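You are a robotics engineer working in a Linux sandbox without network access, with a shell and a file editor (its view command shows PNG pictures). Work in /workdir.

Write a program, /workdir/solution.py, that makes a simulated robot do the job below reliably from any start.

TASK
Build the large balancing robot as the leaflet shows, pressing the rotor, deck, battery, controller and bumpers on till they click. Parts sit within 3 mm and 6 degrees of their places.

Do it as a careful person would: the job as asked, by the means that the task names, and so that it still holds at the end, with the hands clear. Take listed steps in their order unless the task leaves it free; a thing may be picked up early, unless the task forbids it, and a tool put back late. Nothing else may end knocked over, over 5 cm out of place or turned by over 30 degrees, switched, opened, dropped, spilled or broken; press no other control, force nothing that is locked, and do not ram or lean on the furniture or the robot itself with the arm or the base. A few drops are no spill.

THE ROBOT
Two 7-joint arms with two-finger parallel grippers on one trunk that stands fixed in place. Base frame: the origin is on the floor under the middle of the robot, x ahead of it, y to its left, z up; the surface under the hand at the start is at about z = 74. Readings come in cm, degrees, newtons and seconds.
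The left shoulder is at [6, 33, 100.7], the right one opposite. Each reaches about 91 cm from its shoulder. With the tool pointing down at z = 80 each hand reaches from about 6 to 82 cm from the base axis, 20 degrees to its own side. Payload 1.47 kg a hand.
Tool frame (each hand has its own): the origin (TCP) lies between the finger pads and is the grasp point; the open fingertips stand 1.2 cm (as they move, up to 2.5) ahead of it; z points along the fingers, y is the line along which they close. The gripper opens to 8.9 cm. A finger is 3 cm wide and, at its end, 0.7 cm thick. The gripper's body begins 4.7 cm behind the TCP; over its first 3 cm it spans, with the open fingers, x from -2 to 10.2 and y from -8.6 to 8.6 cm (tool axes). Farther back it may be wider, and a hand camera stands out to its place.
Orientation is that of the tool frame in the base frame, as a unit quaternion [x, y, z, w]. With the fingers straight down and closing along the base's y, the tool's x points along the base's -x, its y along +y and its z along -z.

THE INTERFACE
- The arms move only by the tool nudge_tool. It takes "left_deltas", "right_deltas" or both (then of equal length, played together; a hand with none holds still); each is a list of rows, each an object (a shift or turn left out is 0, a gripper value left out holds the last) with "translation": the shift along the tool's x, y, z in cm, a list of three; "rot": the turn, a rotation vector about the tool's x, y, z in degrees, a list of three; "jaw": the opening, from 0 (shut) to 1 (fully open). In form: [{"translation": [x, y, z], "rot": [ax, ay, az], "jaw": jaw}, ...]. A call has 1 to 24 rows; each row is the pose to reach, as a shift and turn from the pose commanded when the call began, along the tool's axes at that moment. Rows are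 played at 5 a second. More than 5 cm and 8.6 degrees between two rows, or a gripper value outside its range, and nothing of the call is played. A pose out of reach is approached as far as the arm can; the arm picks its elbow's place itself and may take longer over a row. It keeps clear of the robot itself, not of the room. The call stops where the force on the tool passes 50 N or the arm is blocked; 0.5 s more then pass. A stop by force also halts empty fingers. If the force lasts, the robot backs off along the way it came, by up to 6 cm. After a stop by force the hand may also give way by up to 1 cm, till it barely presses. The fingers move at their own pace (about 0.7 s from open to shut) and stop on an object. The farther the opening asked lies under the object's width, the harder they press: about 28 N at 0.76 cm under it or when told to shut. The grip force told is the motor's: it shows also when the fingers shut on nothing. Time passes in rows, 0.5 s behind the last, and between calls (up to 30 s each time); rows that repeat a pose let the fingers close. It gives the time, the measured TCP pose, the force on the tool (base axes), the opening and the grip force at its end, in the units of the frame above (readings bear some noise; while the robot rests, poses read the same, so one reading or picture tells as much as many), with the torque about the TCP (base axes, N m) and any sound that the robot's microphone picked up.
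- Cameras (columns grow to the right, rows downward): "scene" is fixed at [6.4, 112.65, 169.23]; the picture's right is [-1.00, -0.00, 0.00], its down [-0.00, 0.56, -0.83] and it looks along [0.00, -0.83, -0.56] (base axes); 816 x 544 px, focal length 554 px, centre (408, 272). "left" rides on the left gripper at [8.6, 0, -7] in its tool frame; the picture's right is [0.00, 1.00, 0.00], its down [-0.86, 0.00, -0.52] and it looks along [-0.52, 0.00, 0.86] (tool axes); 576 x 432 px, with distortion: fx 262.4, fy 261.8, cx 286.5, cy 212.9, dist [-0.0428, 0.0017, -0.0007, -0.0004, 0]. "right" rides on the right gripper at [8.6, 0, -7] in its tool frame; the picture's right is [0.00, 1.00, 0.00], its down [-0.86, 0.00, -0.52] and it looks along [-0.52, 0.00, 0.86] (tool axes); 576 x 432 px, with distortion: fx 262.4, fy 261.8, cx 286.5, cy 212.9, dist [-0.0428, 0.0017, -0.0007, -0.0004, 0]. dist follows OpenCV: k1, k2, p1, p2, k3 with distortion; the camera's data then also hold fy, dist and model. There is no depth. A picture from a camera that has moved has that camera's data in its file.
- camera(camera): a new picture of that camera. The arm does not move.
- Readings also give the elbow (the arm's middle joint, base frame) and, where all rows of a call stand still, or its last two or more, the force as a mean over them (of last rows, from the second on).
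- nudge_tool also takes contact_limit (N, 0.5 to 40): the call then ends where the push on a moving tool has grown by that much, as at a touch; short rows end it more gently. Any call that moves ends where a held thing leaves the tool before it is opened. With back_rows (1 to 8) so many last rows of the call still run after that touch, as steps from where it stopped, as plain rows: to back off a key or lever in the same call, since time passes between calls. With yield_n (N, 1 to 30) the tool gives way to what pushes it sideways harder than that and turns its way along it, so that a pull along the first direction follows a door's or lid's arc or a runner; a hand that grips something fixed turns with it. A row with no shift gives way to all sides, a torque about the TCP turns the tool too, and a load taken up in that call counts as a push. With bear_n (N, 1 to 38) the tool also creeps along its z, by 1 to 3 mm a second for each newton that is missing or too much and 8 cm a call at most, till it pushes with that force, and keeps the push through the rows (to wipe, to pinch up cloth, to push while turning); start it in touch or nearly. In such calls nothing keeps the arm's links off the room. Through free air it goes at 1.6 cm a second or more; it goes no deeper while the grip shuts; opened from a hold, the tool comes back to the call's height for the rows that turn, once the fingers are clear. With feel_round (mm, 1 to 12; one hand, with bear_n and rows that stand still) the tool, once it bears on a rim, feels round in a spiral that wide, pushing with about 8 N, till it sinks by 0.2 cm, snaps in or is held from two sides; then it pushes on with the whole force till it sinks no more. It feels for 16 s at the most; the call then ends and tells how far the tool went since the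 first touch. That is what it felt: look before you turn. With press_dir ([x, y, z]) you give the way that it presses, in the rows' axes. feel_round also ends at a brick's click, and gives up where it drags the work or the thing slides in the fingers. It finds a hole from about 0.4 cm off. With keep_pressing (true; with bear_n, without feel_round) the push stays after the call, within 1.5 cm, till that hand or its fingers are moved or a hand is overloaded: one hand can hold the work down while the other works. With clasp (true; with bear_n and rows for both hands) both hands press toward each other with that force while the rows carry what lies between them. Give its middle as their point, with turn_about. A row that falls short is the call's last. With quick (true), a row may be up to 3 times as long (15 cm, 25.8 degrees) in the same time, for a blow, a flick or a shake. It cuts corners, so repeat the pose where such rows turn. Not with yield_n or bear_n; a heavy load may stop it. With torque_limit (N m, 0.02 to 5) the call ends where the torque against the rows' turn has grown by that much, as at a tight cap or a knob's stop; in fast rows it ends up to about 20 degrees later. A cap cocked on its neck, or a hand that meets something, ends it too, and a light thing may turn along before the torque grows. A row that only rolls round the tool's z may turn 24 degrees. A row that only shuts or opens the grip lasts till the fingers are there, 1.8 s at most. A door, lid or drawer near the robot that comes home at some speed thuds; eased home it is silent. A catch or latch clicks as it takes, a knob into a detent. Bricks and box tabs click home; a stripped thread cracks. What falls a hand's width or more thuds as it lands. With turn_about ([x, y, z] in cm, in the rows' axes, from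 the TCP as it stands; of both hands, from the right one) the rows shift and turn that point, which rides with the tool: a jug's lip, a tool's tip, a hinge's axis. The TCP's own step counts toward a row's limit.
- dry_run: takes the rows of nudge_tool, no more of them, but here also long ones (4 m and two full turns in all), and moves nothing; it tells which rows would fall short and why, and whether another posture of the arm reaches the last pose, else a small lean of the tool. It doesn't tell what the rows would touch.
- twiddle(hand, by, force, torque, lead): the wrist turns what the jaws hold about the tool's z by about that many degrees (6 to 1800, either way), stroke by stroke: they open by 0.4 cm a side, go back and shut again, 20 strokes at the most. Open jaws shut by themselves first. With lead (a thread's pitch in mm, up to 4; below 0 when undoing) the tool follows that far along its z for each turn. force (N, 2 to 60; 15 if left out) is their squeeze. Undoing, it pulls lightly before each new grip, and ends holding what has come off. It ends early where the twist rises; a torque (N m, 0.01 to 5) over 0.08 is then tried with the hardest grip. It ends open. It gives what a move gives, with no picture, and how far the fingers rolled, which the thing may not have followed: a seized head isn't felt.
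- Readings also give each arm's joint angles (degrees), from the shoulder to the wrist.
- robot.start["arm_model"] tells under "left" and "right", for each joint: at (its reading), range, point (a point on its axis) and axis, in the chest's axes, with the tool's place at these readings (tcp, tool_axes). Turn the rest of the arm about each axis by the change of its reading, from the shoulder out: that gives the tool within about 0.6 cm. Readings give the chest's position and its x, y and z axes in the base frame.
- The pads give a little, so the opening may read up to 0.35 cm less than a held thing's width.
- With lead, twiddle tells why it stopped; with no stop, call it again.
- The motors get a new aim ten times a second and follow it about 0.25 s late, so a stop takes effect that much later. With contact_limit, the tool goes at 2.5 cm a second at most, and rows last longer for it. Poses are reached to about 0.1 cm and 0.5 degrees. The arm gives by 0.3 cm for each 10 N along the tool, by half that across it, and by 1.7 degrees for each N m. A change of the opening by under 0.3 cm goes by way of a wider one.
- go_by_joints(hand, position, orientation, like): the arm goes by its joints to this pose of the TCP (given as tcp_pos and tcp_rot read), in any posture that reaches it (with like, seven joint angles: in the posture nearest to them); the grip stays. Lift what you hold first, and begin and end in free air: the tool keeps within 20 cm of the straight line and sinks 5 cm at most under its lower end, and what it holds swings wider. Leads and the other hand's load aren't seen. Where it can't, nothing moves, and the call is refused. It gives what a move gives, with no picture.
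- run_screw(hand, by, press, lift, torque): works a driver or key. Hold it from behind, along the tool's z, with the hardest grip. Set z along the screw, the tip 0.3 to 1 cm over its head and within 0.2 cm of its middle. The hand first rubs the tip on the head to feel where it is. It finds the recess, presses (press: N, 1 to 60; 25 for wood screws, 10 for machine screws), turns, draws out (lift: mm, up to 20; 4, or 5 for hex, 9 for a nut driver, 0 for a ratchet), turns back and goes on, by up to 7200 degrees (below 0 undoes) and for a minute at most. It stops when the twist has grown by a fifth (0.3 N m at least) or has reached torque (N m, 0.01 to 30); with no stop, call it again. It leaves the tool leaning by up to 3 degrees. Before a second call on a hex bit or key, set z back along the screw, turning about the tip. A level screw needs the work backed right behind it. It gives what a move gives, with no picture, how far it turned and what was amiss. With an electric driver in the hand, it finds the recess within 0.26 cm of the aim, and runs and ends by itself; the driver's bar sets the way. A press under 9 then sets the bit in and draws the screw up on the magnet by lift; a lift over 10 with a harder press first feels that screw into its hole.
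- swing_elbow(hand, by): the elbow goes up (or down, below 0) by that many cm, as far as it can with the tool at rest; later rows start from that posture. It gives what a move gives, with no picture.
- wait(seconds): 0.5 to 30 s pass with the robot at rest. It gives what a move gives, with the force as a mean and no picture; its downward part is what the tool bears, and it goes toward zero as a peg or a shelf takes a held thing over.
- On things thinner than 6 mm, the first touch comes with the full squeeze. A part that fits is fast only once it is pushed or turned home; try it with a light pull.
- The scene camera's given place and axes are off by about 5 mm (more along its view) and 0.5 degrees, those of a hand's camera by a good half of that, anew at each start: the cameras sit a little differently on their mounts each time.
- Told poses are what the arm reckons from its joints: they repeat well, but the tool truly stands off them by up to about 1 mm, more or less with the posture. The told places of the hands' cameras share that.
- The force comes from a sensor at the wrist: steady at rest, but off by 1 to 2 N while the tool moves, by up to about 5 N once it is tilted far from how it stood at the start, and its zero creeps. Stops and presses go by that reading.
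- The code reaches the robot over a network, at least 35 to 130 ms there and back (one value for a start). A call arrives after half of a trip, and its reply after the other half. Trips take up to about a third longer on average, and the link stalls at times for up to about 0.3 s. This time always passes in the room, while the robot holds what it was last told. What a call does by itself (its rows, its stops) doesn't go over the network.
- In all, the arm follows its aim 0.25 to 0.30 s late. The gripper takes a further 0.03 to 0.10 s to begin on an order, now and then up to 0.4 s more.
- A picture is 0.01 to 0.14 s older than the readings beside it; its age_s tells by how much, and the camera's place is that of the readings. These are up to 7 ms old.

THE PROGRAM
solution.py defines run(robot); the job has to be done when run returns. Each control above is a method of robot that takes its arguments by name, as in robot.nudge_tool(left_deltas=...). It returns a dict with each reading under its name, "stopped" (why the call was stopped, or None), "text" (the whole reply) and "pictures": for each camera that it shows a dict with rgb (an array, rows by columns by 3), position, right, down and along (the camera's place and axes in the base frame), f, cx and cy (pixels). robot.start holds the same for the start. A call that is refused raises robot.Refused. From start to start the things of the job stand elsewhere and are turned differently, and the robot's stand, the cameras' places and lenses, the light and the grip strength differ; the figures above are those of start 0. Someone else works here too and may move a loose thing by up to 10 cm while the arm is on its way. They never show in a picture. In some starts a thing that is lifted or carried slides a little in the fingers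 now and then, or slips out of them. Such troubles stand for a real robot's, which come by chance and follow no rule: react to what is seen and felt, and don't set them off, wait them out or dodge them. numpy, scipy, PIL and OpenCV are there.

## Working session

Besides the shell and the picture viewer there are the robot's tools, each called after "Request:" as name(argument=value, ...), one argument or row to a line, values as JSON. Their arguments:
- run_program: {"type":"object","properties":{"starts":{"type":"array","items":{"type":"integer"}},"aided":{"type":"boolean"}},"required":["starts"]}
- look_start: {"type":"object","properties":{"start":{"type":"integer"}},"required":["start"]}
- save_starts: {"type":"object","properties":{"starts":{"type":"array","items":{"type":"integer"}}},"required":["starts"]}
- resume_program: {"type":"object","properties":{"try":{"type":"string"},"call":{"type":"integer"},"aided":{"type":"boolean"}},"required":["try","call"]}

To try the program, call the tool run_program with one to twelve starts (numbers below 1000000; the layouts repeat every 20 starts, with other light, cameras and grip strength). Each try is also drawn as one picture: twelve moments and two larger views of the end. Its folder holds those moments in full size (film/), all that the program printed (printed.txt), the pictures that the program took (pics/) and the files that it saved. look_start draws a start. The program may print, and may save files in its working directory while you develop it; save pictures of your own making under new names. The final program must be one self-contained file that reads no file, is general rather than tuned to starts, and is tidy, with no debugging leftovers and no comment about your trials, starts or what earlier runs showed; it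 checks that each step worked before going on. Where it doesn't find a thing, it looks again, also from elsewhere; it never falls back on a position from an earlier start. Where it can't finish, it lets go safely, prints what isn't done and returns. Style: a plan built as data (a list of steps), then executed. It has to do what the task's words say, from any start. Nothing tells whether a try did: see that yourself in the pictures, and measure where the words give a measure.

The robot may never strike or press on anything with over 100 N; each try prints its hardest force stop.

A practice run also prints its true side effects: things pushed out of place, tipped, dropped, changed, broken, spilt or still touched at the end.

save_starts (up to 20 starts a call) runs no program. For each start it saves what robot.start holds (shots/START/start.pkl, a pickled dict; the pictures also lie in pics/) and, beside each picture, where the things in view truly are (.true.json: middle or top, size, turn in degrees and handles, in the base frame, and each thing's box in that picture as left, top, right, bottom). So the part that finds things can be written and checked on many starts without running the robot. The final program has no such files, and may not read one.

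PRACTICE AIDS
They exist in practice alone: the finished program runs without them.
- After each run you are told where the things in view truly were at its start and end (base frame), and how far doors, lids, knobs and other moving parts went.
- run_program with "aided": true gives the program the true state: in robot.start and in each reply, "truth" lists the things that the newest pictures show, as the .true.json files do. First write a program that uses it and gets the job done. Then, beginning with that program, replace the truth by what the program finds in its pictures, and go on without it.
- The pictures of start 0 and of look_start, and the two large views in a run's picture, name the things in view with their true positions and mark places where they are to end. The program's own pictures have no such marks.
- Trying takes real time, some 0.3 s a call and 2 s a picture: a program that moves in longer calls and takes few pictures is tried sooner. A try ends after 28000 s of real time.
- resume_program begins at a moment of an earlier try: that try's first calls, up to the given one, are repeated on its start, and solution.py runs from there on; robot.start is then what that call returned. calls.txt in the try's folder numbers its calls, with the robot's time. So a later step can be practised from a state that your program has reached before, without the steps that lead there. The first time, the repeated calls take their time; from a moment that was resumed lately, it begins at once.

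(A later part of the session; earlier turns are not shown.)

View /workdir/v/left0.png

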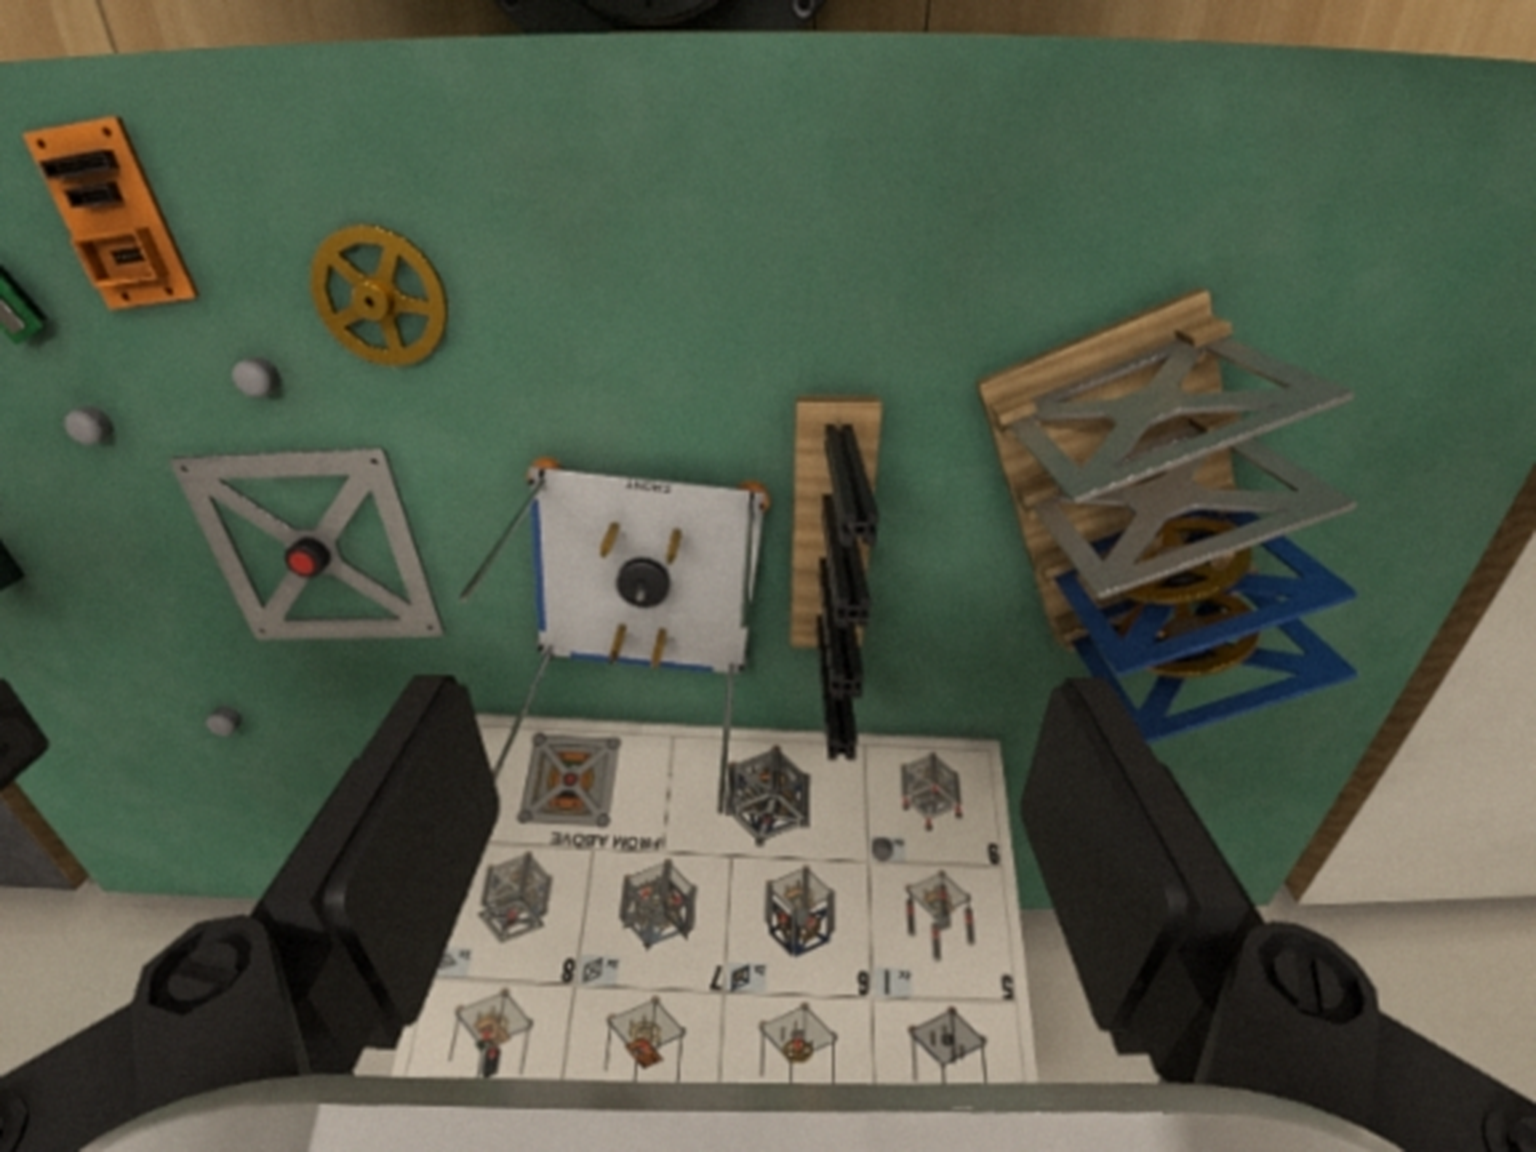

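View /workdir/v/scene0.png

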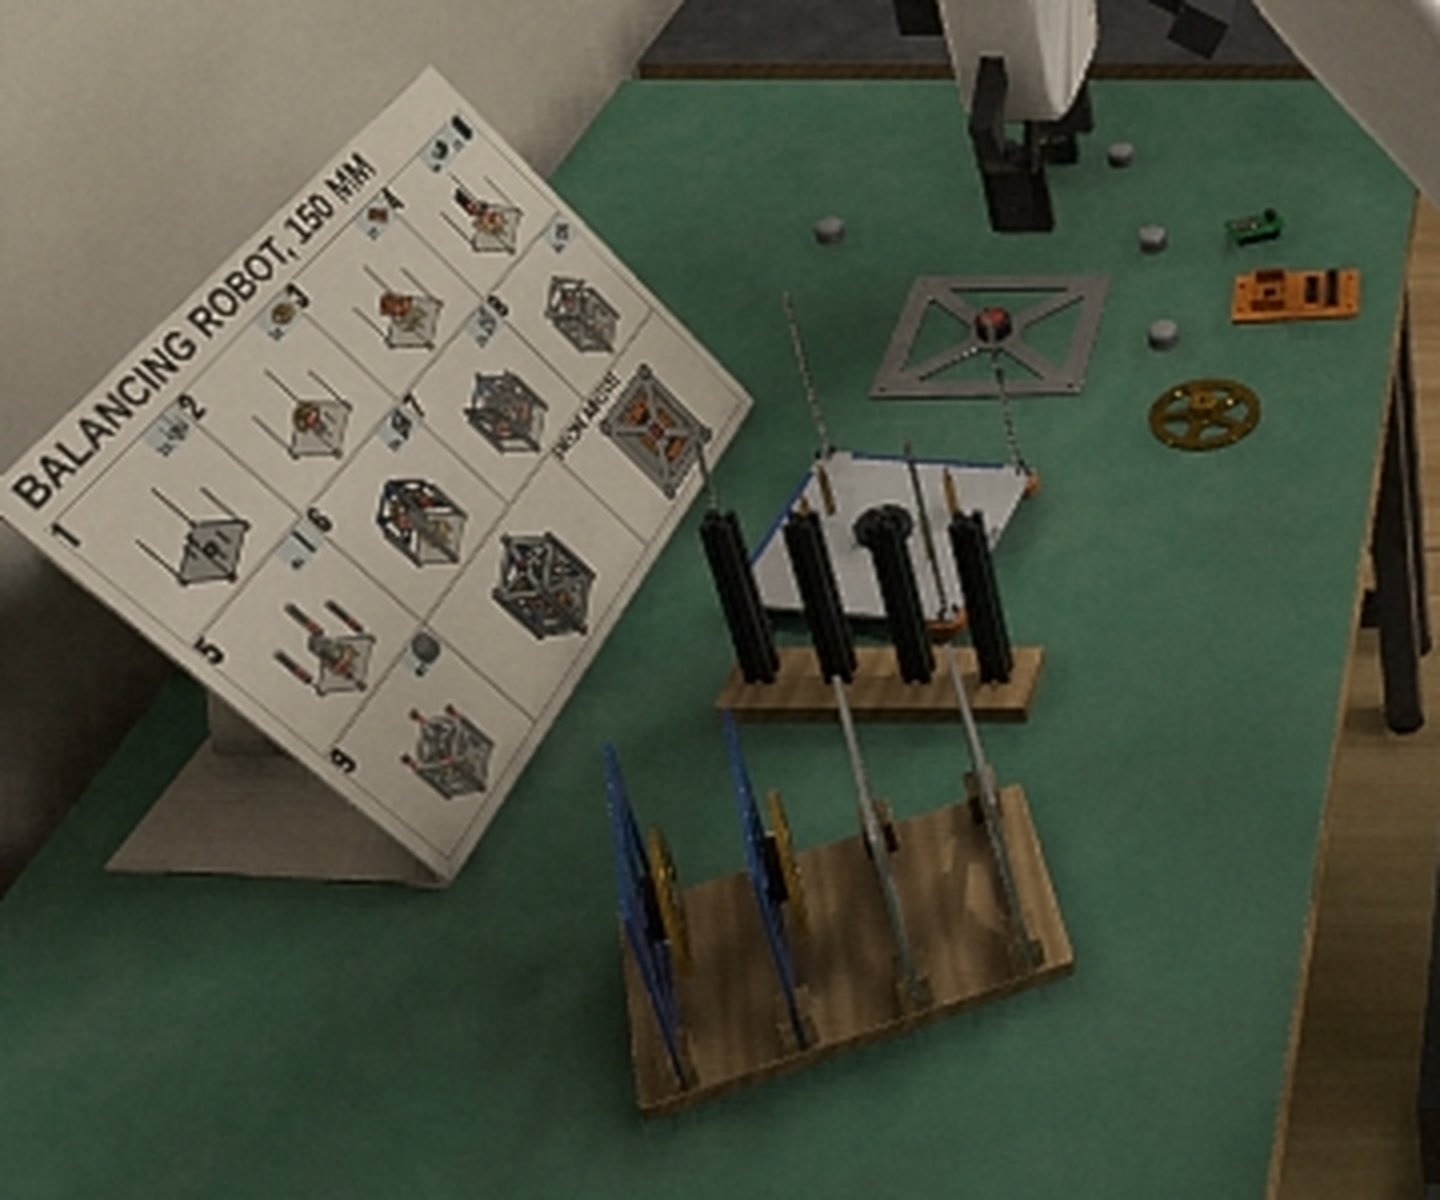

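```bash
cd /workdir && mkdir -p dev && cat > dev/camlib.py <<'EOF'
import numpy as np, cv2, json
from PIL import Image
class Cam:
    def __init__(s,d,rgb=None):
        s.p=np.array(d['position'],float)
        R=np.array([d['right'],d['down'],d['along']],float)
        u,_,vt=np.linalg.svd(R); s.R=u@vt
        s.K=np.array([[d['f'],0,d['cx']],[0,d.get('fy',d['f']),d['cy']],[0,0,1]])
        s.dist=np.array(d.get('dist',[0]*5),float)
        s.rgb=rgb if rgb is not None else d.get('rgb')
    def proj(s,P):
        P=np.atleast_2d(np.array(P,float))
        q=(P-s.p)@s.R.T
        return cv2.projectPoints(q,np.zeros(3),np.zeros(3),s.K,s.dist)[0].reshape(-1,2)
    def ray(s,uv):
        uv=np.atleast_2d(np.array(uv,float))
        n=cv2.undistortPointsIter(uv.reshape(-1,1,2),s.K,s.dist,None,None,(3,20,1e-6)).reshape(-1,2)
        d=np.c_[n,np.ones(len(n))]@s.R
        return d/np.linalg.norm(d,axis=1,keepdims=True)
    def atz(s,uv,z):
        d=s.ray(uv); return s.p+d*((z-s.p[2])/d[:,2])[:,None]
def load(path):
    base=path[:-4] if path.endswith('.png') else path
    return Cam(json.load(open(base+'.json')),np.array(Image.open(base+'.png').convert('RGB')))
def tri(obs):
    A=np.zeros((3,3));b=np.zeros(3)
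    for c,uv in obs:
        d=c.ray(uv)[0]; M=np.eye(3)-np.outer(d,d); A+=M; b+=M@c.p
    return np.linalg.solve(A,b)
EOF
cd dev && python3 -c "
from camlib import *
s=load('../shots/0/pics/000_scene'); l=load('../shots/0/pics/000_left'); r=load('../shots/0/pics/000_right')
print(s.atz([[445/4,885/4+210],[755/4,402/4+210]],74))
print(l.atz([[998*3/8,742*3/8]],74))
print(tri([(s,[445/4,885/4+210]),(l,[998*3/8,742*3/8])]))
for z in (90,95,100): print(s.atz([[0,500/4+210],[430/4,65/4+210]],z))
print(tri([(s,[160/4,430/4+210]),(l,[1020*3/8,1180*3/8])]))
print(tri([(s,[425/4,650/4+210]),(l,[883*3/8,850*3/8])]))
print(tri([(s,[400/4,428/4+210]),(l,[742*3/8,975*3/8])]))
print(tri([(s,[215/4,555/4+210]),(l,[948*3/8,1040*3/8])]))
"
```

```text
[[70.56148109 32.60592894 74.        ]
 [67.81040366 -9.7437058  74.        ]]
[[70.04335494 33.19492192 74.        ]]
[70.04835372 33.06793471 74.33371977]
[[ 95.98391348  19.61230936  90.        ]
 [ 94.42679353 -29.12316698  90.        ]]
[[ 90.33050483  25.48367694  95.        ]
 [ 88.87165068 -20.17622978  95.        ]]
[[ 84.67709618  31.35504452 100.        ]
 [ 83.31650784 -11.22929257 100.        ]]
[ 77.9986975   28.29845139 101.32278997]
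[73.61679754 22.85282298 81.79009464]
[77.66547404 12.28004514 89.07118747]
[79.79603394 26.46714231 92.27931991]
```

```bash
cd /workdir && cat > dev/xlib.py <<'EOF'
import numpy as np, cv2, json, pickle, time
from scipy.spatial.transform import Rotation as Rot
CAM_T=np.array([8.6,0,-7.0])
def down(yaw=0.0,pitch=0.0):
    """yaw 0: camera on the robot's side. pitch>0: fingers lean away from the camera side."""
    R0=np.diag([-1.,1,-1])
    return Rot.from_euler('z',yaw,degrees=True).as_matrix()@Rot.from_euler('y',-pitch,degrees=True).as_matrix()@R0
class X:
    def __init__(s,robot):
        s.r=robot; s.last=dict(robot.start); s.n=0
    def upd(s,rep):
        s.last.update({k:v for k,v in rep.items() if k!='pictures'}); s.rep=rep; return rep
    def pose(s,h):
        return np.array(s.last[h+'_tcp_pos'],float),Rot.from_quat(s.last[h+'_tcp_rot']).as_matrix()
    def rows(s,h,p,R,jaw=None,step=4.5,astep=8,base=None):
        p0,R0=base or s.pose(h)
        t=R0.T@(np.array(p,float)-p0); rv=Rot.from_matrix(R0.T@R).as_rotvec(degrees=True)
        n=max(1,int(np.ceil(max(np.linalg.norm(t)/step,np.linalg.norm(rv)/astep))))
        rows=[]
        for i in range(1,n+1):
            row={'translation':(t*i/n).tolist(),'rot':(rv*i/n).tolist()}
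            if jaw is not None: row['jaw']=float(jaw)
            rows.append(row)
        return rows
    def go(s,h,p,R=None,jaw=None,step=4.5,astep=8,fine=False,**kw):
        if R is None: R=s.pose(h)[1]
        for it in range(10):
            rows=s.rows(h,p,R,jaw,step,astep)
            rep=s.upd(s.r.nudge_tool(**{h+'_deltas':rows[:24]},**kw))
            if rep['stopped']: print('STOP',rep['stopped']); break
            if len(rows)<=24: break
        q,Q=s.pose(h)
        e=np.linalg.norm(q-p); a=np.degrees(Rot.from_matrix(Q.T@R).magnitude())
        if not kw and (e>0.3 or a>1.5): print('short',h,np.round(p,1),np.round(q,1),round(a,1),rep['text'][:300])
        return rep
    def look(s,h,cam,R,**kw):
        s.go(h,np.array(cam,float)-R@CAM_T,R,**kw)
        return s.pic(h)
    def pic(s,h):
        rep=s.upd(s.r.camera(camera=h)); return rep['pictures'][h]
    def show(s,h,tag=''):
        L=s.last
        print(tag,'t',L['time_s'],'p',L[h+'_tcp_pos'],'F',L[h+'_ft_force'],'T',L[h+'_torque'],'w',L[h+'_width'],'g',L[h+'_grip_force'],'stop',L['stopped'], 'extra',[l for l in s.rep['text'].split('\n') if not l.startswith(('left_','right_','chest','time_s'))])
EOF
cat > dev/e1.py <<'EOF'
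def run(robot):
    x=X(robot)
    rep=x.go('right',[40,-40,108],down())
    print(rep['text']); print(rep.keys(), rep['pictures'].keys())
    n=np.array([-0.866,0,0.5]); up=np.array([0.5,0,0.866])
    o=np.array([69.0,11.5,74])
    x.go('left',[50,14,112],down(0,20))
    x.look('left',o+up*15+n*30,down(0,29))
    print(x.rep['text'])
    for v,d,pt in ((23,15,29),(14.5,15,29)):
        for y in (15,5,-5,-15):
            c=o+up*(v+1.5)+n*d+np.array([0,y,0]); c[0]+=y*0.05
            x.look('left',c,down(0,pt))
    for y in (-14,-2,14):
        c=o+up*5.5+np.array([-0.6,0,0.8])*21+np.array([0,y,0])
        x.look('left',c,down(0,0))
    x.go('left',[50,14,112],down(0,0))
EOF
cat dev/xlib.py dev/e1.py > solution.py
```

```text
(no output)
```

Request:
run_program(
  starts=[0],
  aided=true,
)

```text
start 0: the program ran to its end; ended at 29 s after 27 calls; force stops 0; side effects: none; picture: runs/003_start0/film.png
truly, at the start (base frame, cm): cube floor plate middle [53.2, 5.8, 81.5], turned -97.0 degrees; slotted post middle [43.0, 18.3, 81.4], turned -90.0 degrees; slotted post middle [47.6, 18.3, 81.4], turned -90.0 degrees; slotted post middle [52.2, 18.3, 81.4], turned -90.0 degrees; slotted post middle [56.8, 18.3, 81.4], turned -90.0 degrees; plain face middle [39.2, 33.2, 81.2], turned -65.0 degrees; plain face middle [44.2, 35.6, 81.2], turned -65.0 degrees; blue drive face middle [48.6, 37.6, 81.2], turned -65.0 degrees; blue drive face middle [53.7, 39.9, 81.2], turned -65.0 degrees; cube top plate middle [51.8, -17.3, 74.9], turned -178.0 degrees; brass rotor middle [35.2, -8.0, 74.7], turned 114.0 degrees; orange deck middle [30.6, -22.0, 74.8], turned -85.0 degrees; black battery middle [52.5, -41.7, 77.2], turned -174.0 degrees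; green controller middle [34.7, -30.5, 75.0], turned -156.0 degrees; round bumper middle [42.4, -29.0, 74.7], turned 125.0 degrees; round bumper middle [67.6, -30.2, 74.7], turned 163.0 degrees
truly, at the end (base frame, cm): cube floor plate middle [53.2, 5.8, 81.5], turned -97.0 degrees; slotted post middle [43.0, 18.3, 81.4], turned -90.0 degrees; slotted post middle [47.6, 18.3, 81.4], turned -90.0 degrees; slotted post middle [52.2, 18.3, 81.4], turned -90.0 degrees; slotted post middle [56.8, 18.3, 81.4], turned -90.0 degrees; plain face middle [39.2, 33.2, 81.2], turned -65.0 degrees; plain face middle [44.2, 35.6, 81.2], turned -65.0 degrees; blue drive face middle [48.6, 37.6, 81.2], turned -65.0 degrees; blue drive face middle [53.7, 39.9, 81.2], turned -65.0 degrees; cube top plate middle [51.8, -17.3, 74.9], turned -178.0 degrees; brass rotor middle [35.2, -8.0, 74.7], turned 114.0 degrees; orange deck middle [30.6, -22.0, 74.8], turned -85.0 degrees; black battery middle [52.5, -41.7, 77.2], turned -174.0 degrees; green controller middle [34.7, -30.5, 75.0], turned -156.0 degrees; round bumper middle [42.4, -29.0, 74.7], turned 125.0 degrees; round bumper middle [67.6, -30.2, 74.7], turned 163.0 degrees
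time_s: 1.9
left_tcp_pos: [36.58, 14.01, 108.4]
left_tcp_rot: [0.0, 1.0, 0.0, 0.0]
left_ft_force: [-0.3, -0.1, 0.1]
left_torque: [0.02, -0.04, 0.02]
left_width: 8.88
left_grip_force: 0.1
left_joint angles: [61.3, -25.3, -23.0, 119.9, -9.6, 83.7, -138.6]
left_elbow: [3.91, 41.08, 129.29]
right_tcp_pos: [39.95, -40.0, 107.97]
right_tcp_rot: [0.0, 1.0, 0.002, 0.001]
right_ft_force: [-0.3, 0.0, 0.0]
right_torque: [0.0, -0.03, 0.0]
right_width: 8.88
right_grip_force: 0.1
right_joint angles: [61.4, -47.5, -47.1, 120.6, -32.8, 94.9, -157.8]
right_elbow: [0.2, -51.69, 123.1]
right joints allow a turn about the tool's z of: [360.0, -60.0]
chest position: [-0.0, -0.0, 100.69]
chest axes: [[1.0, -0.0001, 0.0], [0.0001, 1.0, 0.0], [0.0, 0.0, 1.0]]
dict_keys(['stopped', 'text', 'time_s', 'left_tcp_pos', 'left_tcp_rot', 'left_ft_force', 'left_torque', 'left_width', 'left_grip_force', 'left_joint angles', 'left_elbow', 'right_tcp_pos', 'right_tcp_rot', 'right_ft_force', 'right_torque', 'right_width', 'right_grip_force', 'right_joint angles', 'right_elbow', "right joints allow a turn about the tool's z of", 'chest position', 'chest axes', 'truth', 'pictures']) dict_keys([])
taken
short left [ 78.4  -3.5 100.8] [ 78.5  -0.3 100.6] 0.2 time_s: 12.4
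left_tcp_pos: [78.52, -0.28, 100.65]
left_tcp_rot: [0.001, 0.968, 0.001, 0.25]
left_ft_force: [0.0, 0.3, 0.0]
left_torque: [-0.04, 0.0, -0.02]
left_width: 8.88
left_grip_force: 0.0
left_joint angles: [30.0, 63.2, -8.7, 23.6, -5.8, 67.7, -151.3]
left_elbow: [31.09, 19.4, 109.3]
left hand
short left [74.7  6.5 93.4] [74.5  6.2 93.3] 0.1 time_s: 17.7
left_tcp_pos: [74.5, 6.24, 93.3]
left_tcp_rot: [0.001, 0.968, 0.0, 0.25]
left_ft_force: [-0.3, 0.2, 0.1]
left_torque: [-0.04, -0.02, -0.02]
left_width: 8.88
left_grip_force: 0.0
left_joint angles: [26.0, 37.2, -3.4, 80.5, -15.6, 36.7, -145.9]
left_elbow: [25.8, 23.72, 120.91]
right_tcp_
```

```bash
cd /workdir && ls runs/003_start0 runs/003_start0/pics && cat runs/003_start0/calls.txt | head -20 && cat > dev/mont.py <<'EOF'
import sys
from PIL import Image, ImageDraw
# usage: mont.py out cols scale [rot] files...
out=sys.argv[1]; cols=int(sys.argv[2]); sc=float(sys.argv[3]); fs=sys.argv[4:]
rot=False; crop=None
if fs[0]=='rot': rot=True; fs=fs[1:]
if fs[0].startswith('crop='): crop=tuple(int(v) for v in fs[0][5:].split(',')); fs=fs[1:]
ims=[]
for f in fs:
    im=Image.open(f).convert('RGB')
    if crop: im=im.crop(crop)
    if rot: im=im.rotate(180)
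    im=im.resize((int(im.width*sc),int(im.height*sc)),Image.LANCZOS)
    ImageDraw.Draw(im).text((3,3),f.split('/')[-1],fill=(255,255,0)); ims.append(im)
w=max(i.width for i in ims);h=max(i.height for i in ims)
M=Image.new('RGB',(w*cols,h*((len(ims)+cols-1)//cols)))
for k,im in enumerate(ims): M.paste(im,(k%cols*w,k//cols*h))
M.save(out)
EOF
python3 dev/mont.py v/m.png 3 1 rot runs/003_start0/pics/*left.png
```

```text
runs/003_start0:
calls.txt
film
film.png
pics
printed.txt
solution.py

runs/003_start0/pics:
000_left.json
000_left.png
000_right.json
000_right.png
000_scene.json
000_scene.png
004_left.json
004_left.png
007_left.json
007_left.png
009_left.json
009_left.png
011_left.json
011_left.png
013_left.json
013_left.png
016_left.json
016_left.png
018_left.json
018_left.png
021_left.json
021_left.png
023_left.json
023_left.png
025_left.json
025_left.png
028_left.json
028_left.png
030_left.json
030_left.png
1 1.9 s nudge_tool
2 3.3 s nudge_tool
3 4.7 s nudge_tool
4 4.8 s camera
5 7.5 s nudge_tool
6 7.5 s camera
7 9.6 s nudge_tool
8 9.7 s camera
9 11.1 s nudge_tool
10 11.2 s camera
11 12.4 s nudge_tool
12 12.5 s camera
13 14.9 s nudge_tool
14 15.0 s camera
15 16.2 s nudge_tool
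16 16.3 s camera
17 17.7 s nudge_tool
18 17.8 s camera
19 19.9 s nudge_tool
20 19.9 s camera
```

View /workdir/v/m.png

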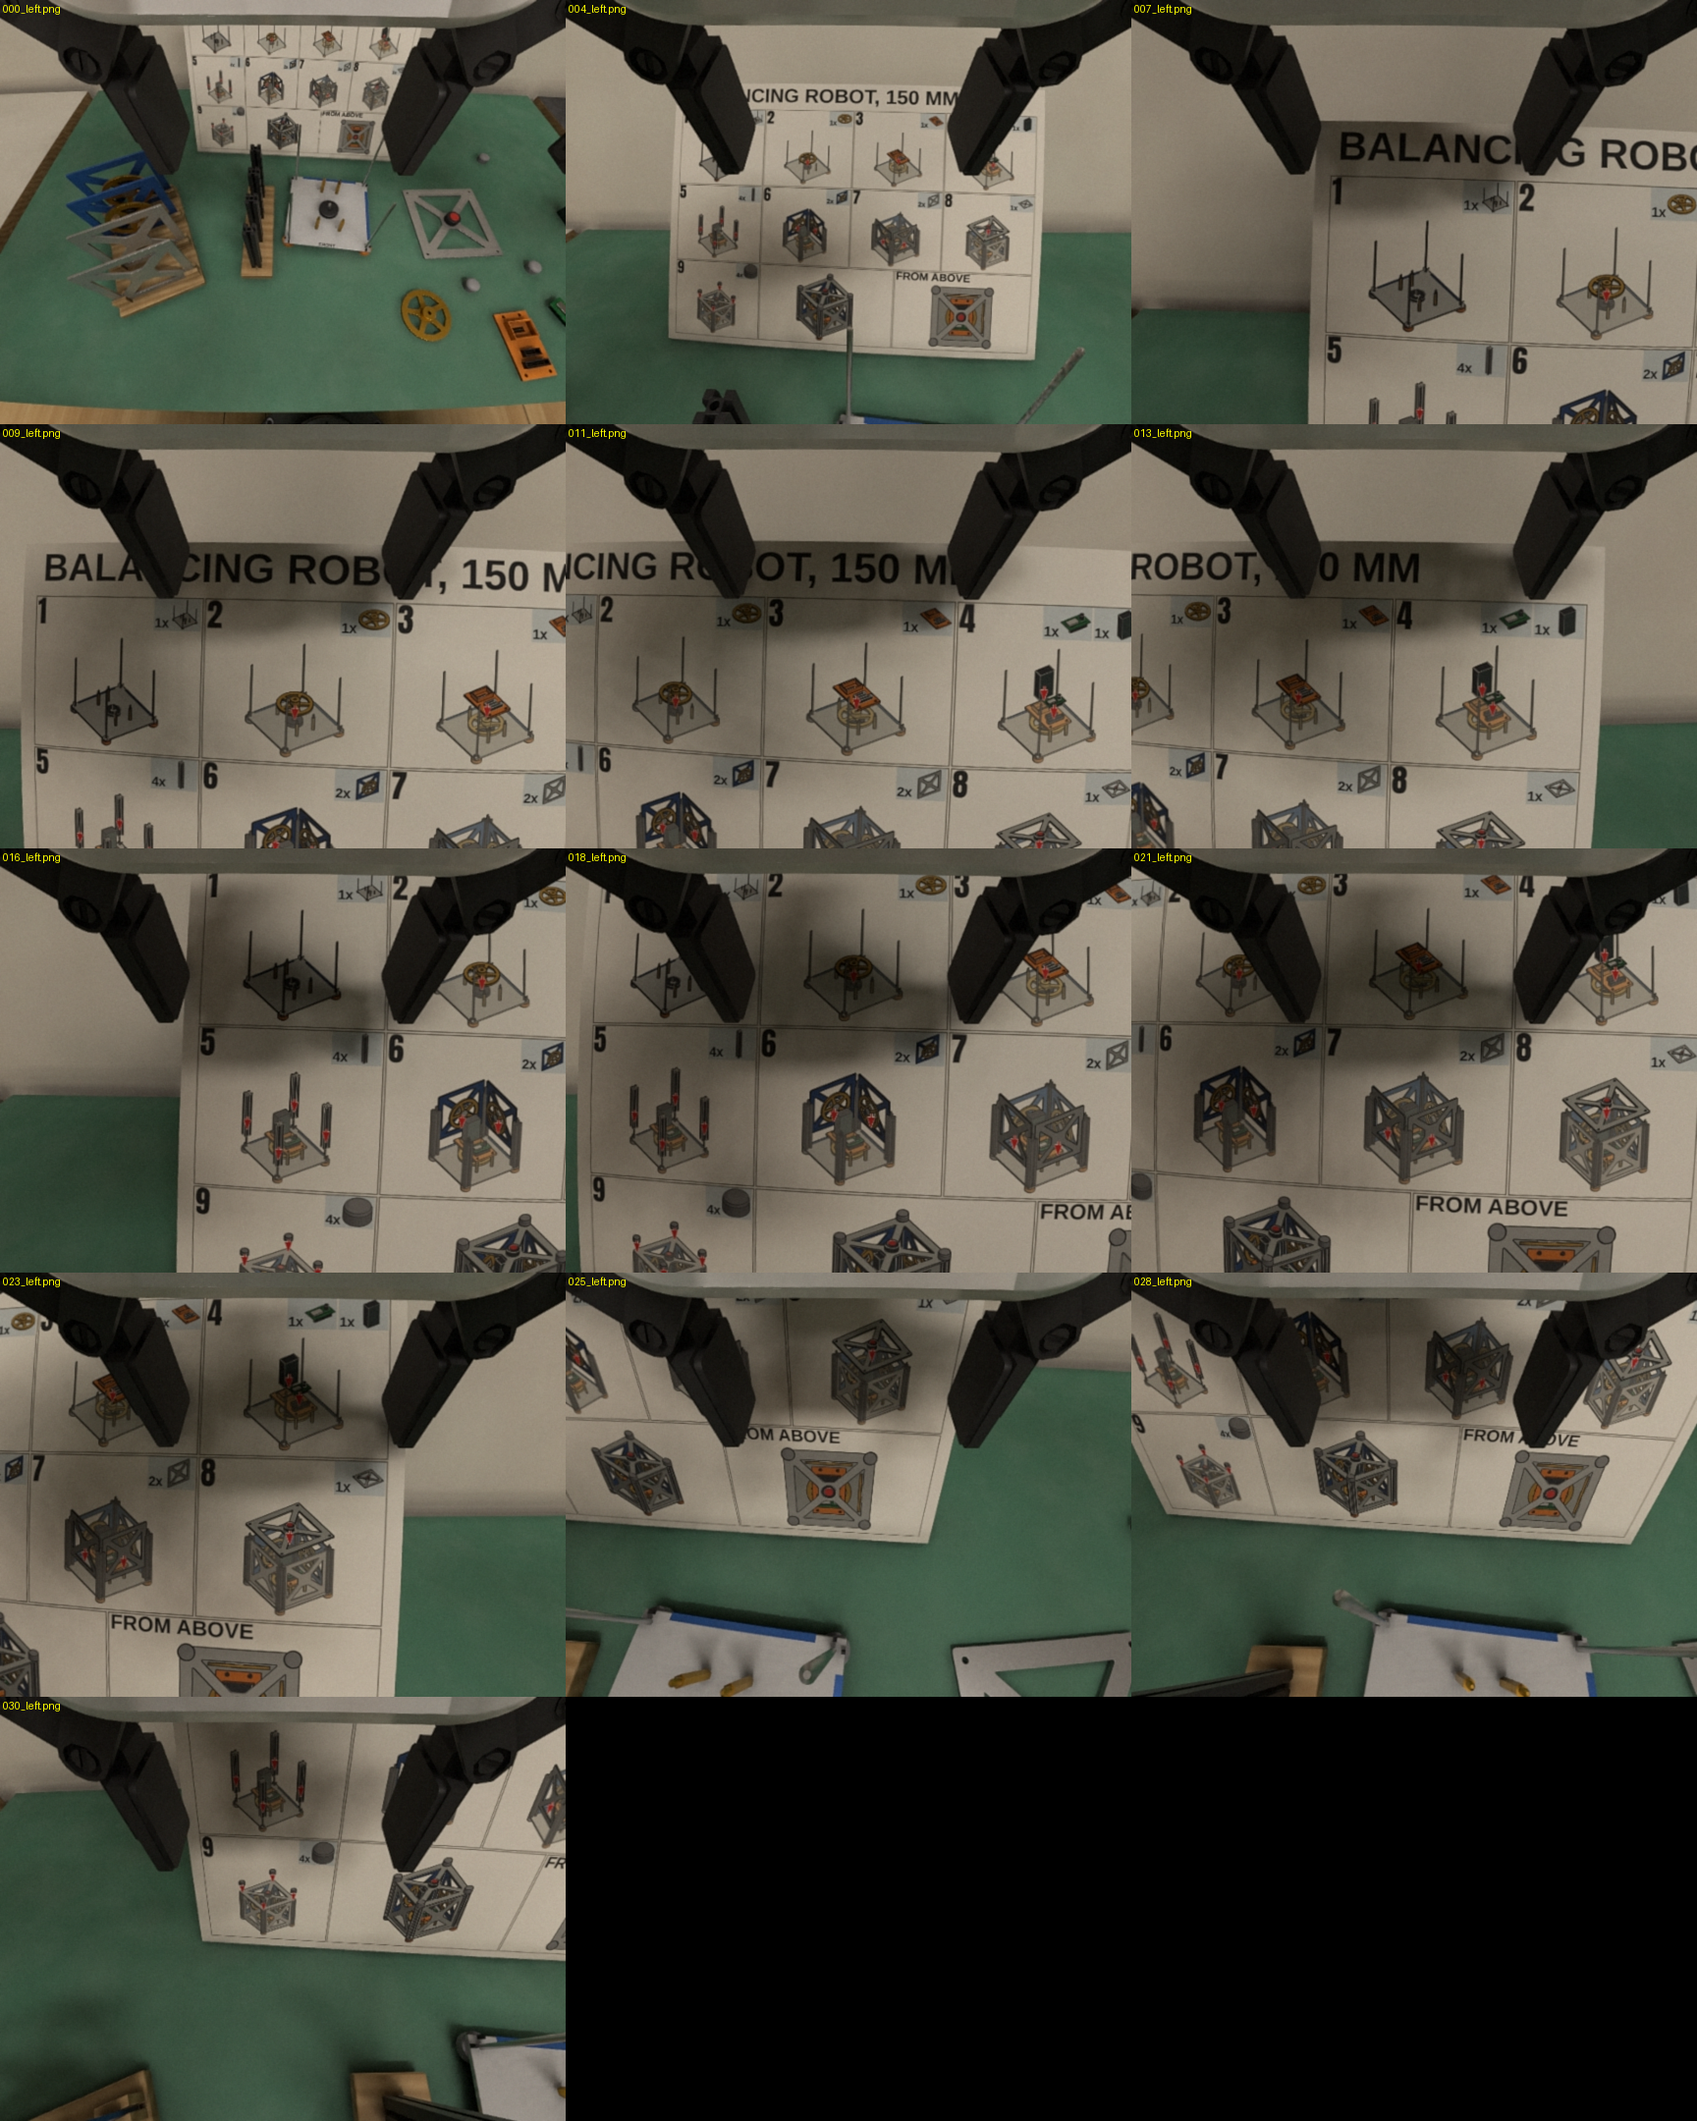

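```bash
cd /workdir && python3 -c "
from PIL import Image
P='runs/003_start0/pics/'
L=[('013',(100,180,280,360)),('013',(280,180,460,360)),('018',(200,190,380,370)),('025',(190,130,370,310)),('028',(140,120,320,300)),('023',(205,190,385,370))]
M=Image.new('RGB',(1620,1080))
for k,(n,b) in enumerate(L):
    M.paste(Image.open(P+n+'_left.png').rotate(180).crop(b).resize((540,540),Image.BICUBIC).point(lambda v:min(255,v*1.5)),(k%3*540,k//3*540))
M.save('v/m.png')"
cat > dev/e1.py <<'EOF'
def run(robot):
    x=X(robot)
    def view(h,target,dist,yaw,pitch,jaw=None):
        R=down(yaw,pitch); along=R@np.array([-0.52,0,0.86])
        cam=np.array(target,float)-along*dist
        p=cam-R@CAM_T
        print(h,target,np.round(p,1))
        x.go(h,p,R,jaw=jaw); x.pic(h)
    x.go('right',[40,-45,108],down())
    # floor plate
    view('left',[53.2,5.8,76],27,0,-25)
    view('left',[53.2,5.8,78],27,0,0)
    view('left',[53.2,5.8,78],27,40,0)
    view('left',[53.2,5.8,78],27,-50,0)
    # posts
    view('left',[43,18.3,87],14,0,-30)
    view('left',[52,18.3,87],15,0,-20)
    x.go('left',[45,18,100],down(-60,10))
    view('left',[50,18.3,82],22,-70,15)
    x.go('left',[45,25,105],down(0,0))
    # faces
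    view('left',[46,36,82],25,25,-25)
    view('left',[44,35,82],22,25,10)
    view('left',[50,38,82],24,80,0)
    x.go('left',[45,40,110],down(0,0))
    view('right',[35.2,-8,75],14,0,-25)
    view('right',[35.2,-8,75],14,0,15)
    view('right',[30.6,-22,75],14,0,-25)
    view('right',[30.6,-22,75],14,0,15)
    view('right',[30.6,-22,75],14,60,15)
    view('right',[34.7,-30.5,75],13.5,20,-25)
    view('right',[34.7,-30.5,75],14,20,15)
    view('right',[34.7,-30.5,75],14,90,25)
    view('right',[42.4,-29,75],14,0,25)
    x.go('right',[45,-35,90],down(0,0))
    view('right',[52.5,-41.7,80],14,0,-25)
    view('right',[52.5,-41.7,78],15,-50,25)
    x.go('right',[45,-30,92],down(0,0))
    view('right',[51.8,-17.3,75],17,0,-25)
    view('right',[51.8,-17.3,75],17,0,20)
    x.go('right',[45,-30,100],down(0,0))
EOF
cat dev/xlib.py dev/e1.py > solution.py
```

```text
(no output)
```

View /workdir/v/m.png

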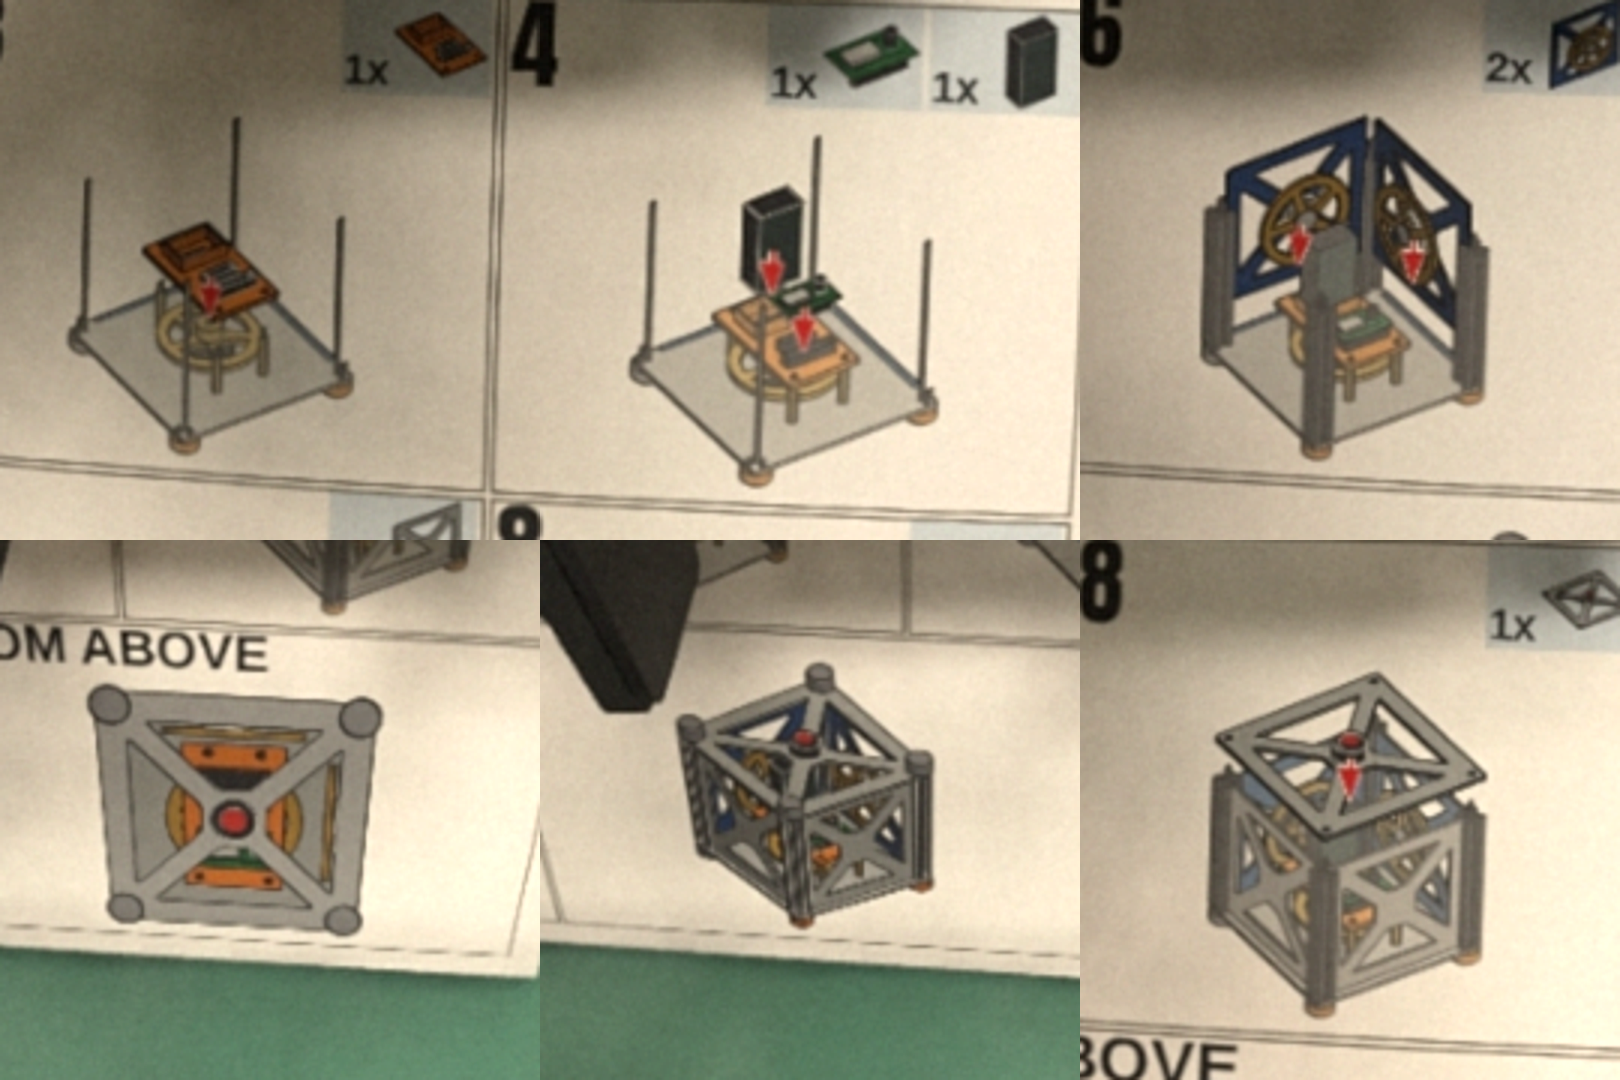

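Request:
run_program(
  starts=[0],
)

```text
start 0: the program ran to its end; ended at 68 s after 53 calls; force stops 0; side effects: none; picture: runs/004_start0/film.png
truly, at the start (base frame, cm): cube floor plate middle [53.2, 5.8, 81.5], turned -97.0 degrees; slotted post middle [43.0, 18.3, 81.4], turned -90.0 degrees; slotted post middle [47.6, 18.3, 81.4], turned -90.0 degrees; slotted post middle [52.2, 18.3, 81.4], turned -90.0 degrees; slotted post middle [56.8, 18.3, 81.4], turned -90.0 degrees; plain face middle [39.2, 33.2, 81.2], turned -65.0 degrees; plain face middle [44.2, 35.6, 81.2], turned -65.0 degrees; blue drive face middle [48.6, 37.6, 81.2], turned -65.0 degrees; blue drive face middle [53.7, 39.9, 81.2], turned -65.0 degrees; cube top plate middle [51.8, -17.3, 74.9], turned -178.0 degrees; brass rotor middle [35.2, -8.0, 74.7], turned 114.0 degrees; orange deck middle [30.6, -22.0, 74.8], turned -85.0 degrees; black battery middle [52.5, -41.7, 77.2], turned -174.0 degrees; green controller middle [34.7, -30.5, 75.0], turned -156.0 degrees; round bumper middle [42.4, -29.0, 74.7], turned 125.0 degrees; round bumper middle [67.6, -30.2, 74.7], turned 163.0 degrees
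truly, at the end (base frame, cm): cube floor plate middle [53.2, 5.8, 81.5], turned -97.0 degrees; slotted post middle [56.8, 18.3, 81.4], turned -90.0 degrees; plain face middle [39.2, 33.2, 81.2], turned -65.0 degrees; plain face middle [44.2, 35.6, 81.2], turned -65.0 degrees; blue drive face middle [48.6, 37.6, 81.2], turned -65.0 degrees; blue drive face middle [53.7, 39.9, 81.2], turned -65.0 degrees; cube top plate middle [51.8, -17.3, 74.9], turned -178.0 degrees; brass rotor middle [35.2, -8.0, 74.7], turned 114.0 degrees; orange deck middle [30.6, -22.0, 74.8], turned -85.0 degrees; black battery middle [52.5, -41.7, 77.2], turned -174.0 degrees; green controller middle [34.7, -30.5, 75.0], turned -156.0 degrees; round bumper middle [42.4, -29.0, 74.7], turned 125.0 degrees; round bumper middle [67.6, -30.2, 74.7], turned 163.0 degrees; round bumper middle [39.5, -16.7, 74.7], turned -67.0 degrees; round bumper middle [47.2, -41.4, 74.7], turned -135.0 degrees; slotted holder middle [46.8, 36.7, 75.7], turned -65.0 degrees
left [53.2, 5.8, 76] [55.1  5.8 93. ]
left [53.2, 5.8, 78] [47.8  5.8 94.2]
left [53.2, 5.8, 78] [49.   2.3 94.2]
left [53.2, 5.8, 78] [49.7 10.  94.2]
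left [43, 18.3, 87] [46.7 18.3 90.7]
left [52, 18.3, 87] [54.8 18.3 92.3]
left [50, 18.3, 82] [48.  23.8 92.8]
short left [48.  23.8 92.8] [46.7 21.3 95.8] 4.5 time_s: 22.8
left_tcp_pos: [46.69, 21.34, 95.79]
left_tcp_rot: [0.539, 0.834, -0.064, 0.099]
left_ft_force: [0.2, -0.7, -0.5]
left_torque: [0.09, 0.01, 0.01]
left_width: 8.88
left_grip_force: 0.1
left_joint angles: [-45.1, 118.2, 137.7, 127.7, -89.2, 130.1, -175.8]
left_elbow: [28.0, 50.1, 90.31]
le
left [46, 36, 82] [47.9 36.9 97. ]
left [44, 35, 82] [39.6 32.9 93.2]
left [50, 38, 82] [49.3 34.2 95.6]
right [35.2, -8, 75] [38.5 -8.  79. ]
right [35.2, -8, 75] [35.2 -8.  80.2]
right [30.6, -22, 75] [ 33.9 -22.   79. ]
right [30.6, -22, 75] [ 30.6 -22.   80.2]
right [30.6, -22, 75] [ 30.6 -22.   80.2]
right [34.7, -30.5, 75] [ 37.9 -29.3  78.5]
right [34.7, -30.5, 75] [ 34.7 -30.5  80.2]
right [34.7, -30.5, 75] [ 34.7 -31.4  80.1]
short right [ 34.7 -31.4  80.1] [ 34.8 -30.8  80.2] 48.8 time_s: 53.0
left_tcp_pos: [44.91, 40.02, 109.95]
left_tcp_rot: [0.001, 1.0, 0.001, 0.003]
left_ft_force: [-0.1, 0.0, 0.1]
left_torque: [0.0, -0.01, 0.01]
left_width: 8.88
left_grip_force: 0.1
left_joint angles: [-67.2, 83.0, 139.4, 103.5, -65.9, 134.7, -130.6]
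left_elbow: [20.19, 58.01, 108.19]
rig
right [42.4, -29, 75] [ 41.5 -29.   80.1]
right [52.5, -41.7, 80] [ 55.8 -41.7  84. ]
right [52.5, -41.7, 78] [ 51.4 -40.3  83.7]
right [51.8, -17.3, 75] [ 54.8 -17.3  82. ]
right [51.8, -17.3, 75] [ 49.  -17.3  82.1]
```

```bash
cd /workdir && ls runs/004_start0/pics/*.png | tr '\n' ' '; F=($(ls runs/004_start0/pics/*left.png)); python3 dev/mont.py v/m.png 2 1.6 rot ${F[@]:1:4};  python3 dev/mont.py v/m2.png 3 1.2 rot ${F[@]:5:6}
```

```text
runs/004_start0/pics/000_left.png runs/004_start0/pics/000_right.png runs/004_start0/pics/000_scene.png runs/004_start0/pics/004_left.png runs/004_start0/pics/006_left.png runs/004_start0/pics/008_left.png runs/004_start0/pics/011_left.png runs/004_start0/pics/013_left.png runs/004_start0/pics/015_left.png runs/004_start0/pics/019_left.png runs/004_start0/pics/023_left.png runs/004_start0/pics/025_left.png runs/004_start0/pics/027_left.png runs/004_start0/pics/031_right.png runs/004_start0/pics/033_right.png runs/004_start0/pics/036_right.png runs/004_start0/pics/039_right.png runs/004_start0/pics/041_right.png runs/004_start0/pics/043_right.png runs/004_start0/pics/046_right.png runs/004_start0/pics/048_right.png runs/004_start0/pics/050_right.png runs/004_start0/pics/054_right.png runs/004_start0/pics/056_right.png runs/004_start0/pics/060_right.png runs/004_start0/pics/062_right.png 
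```

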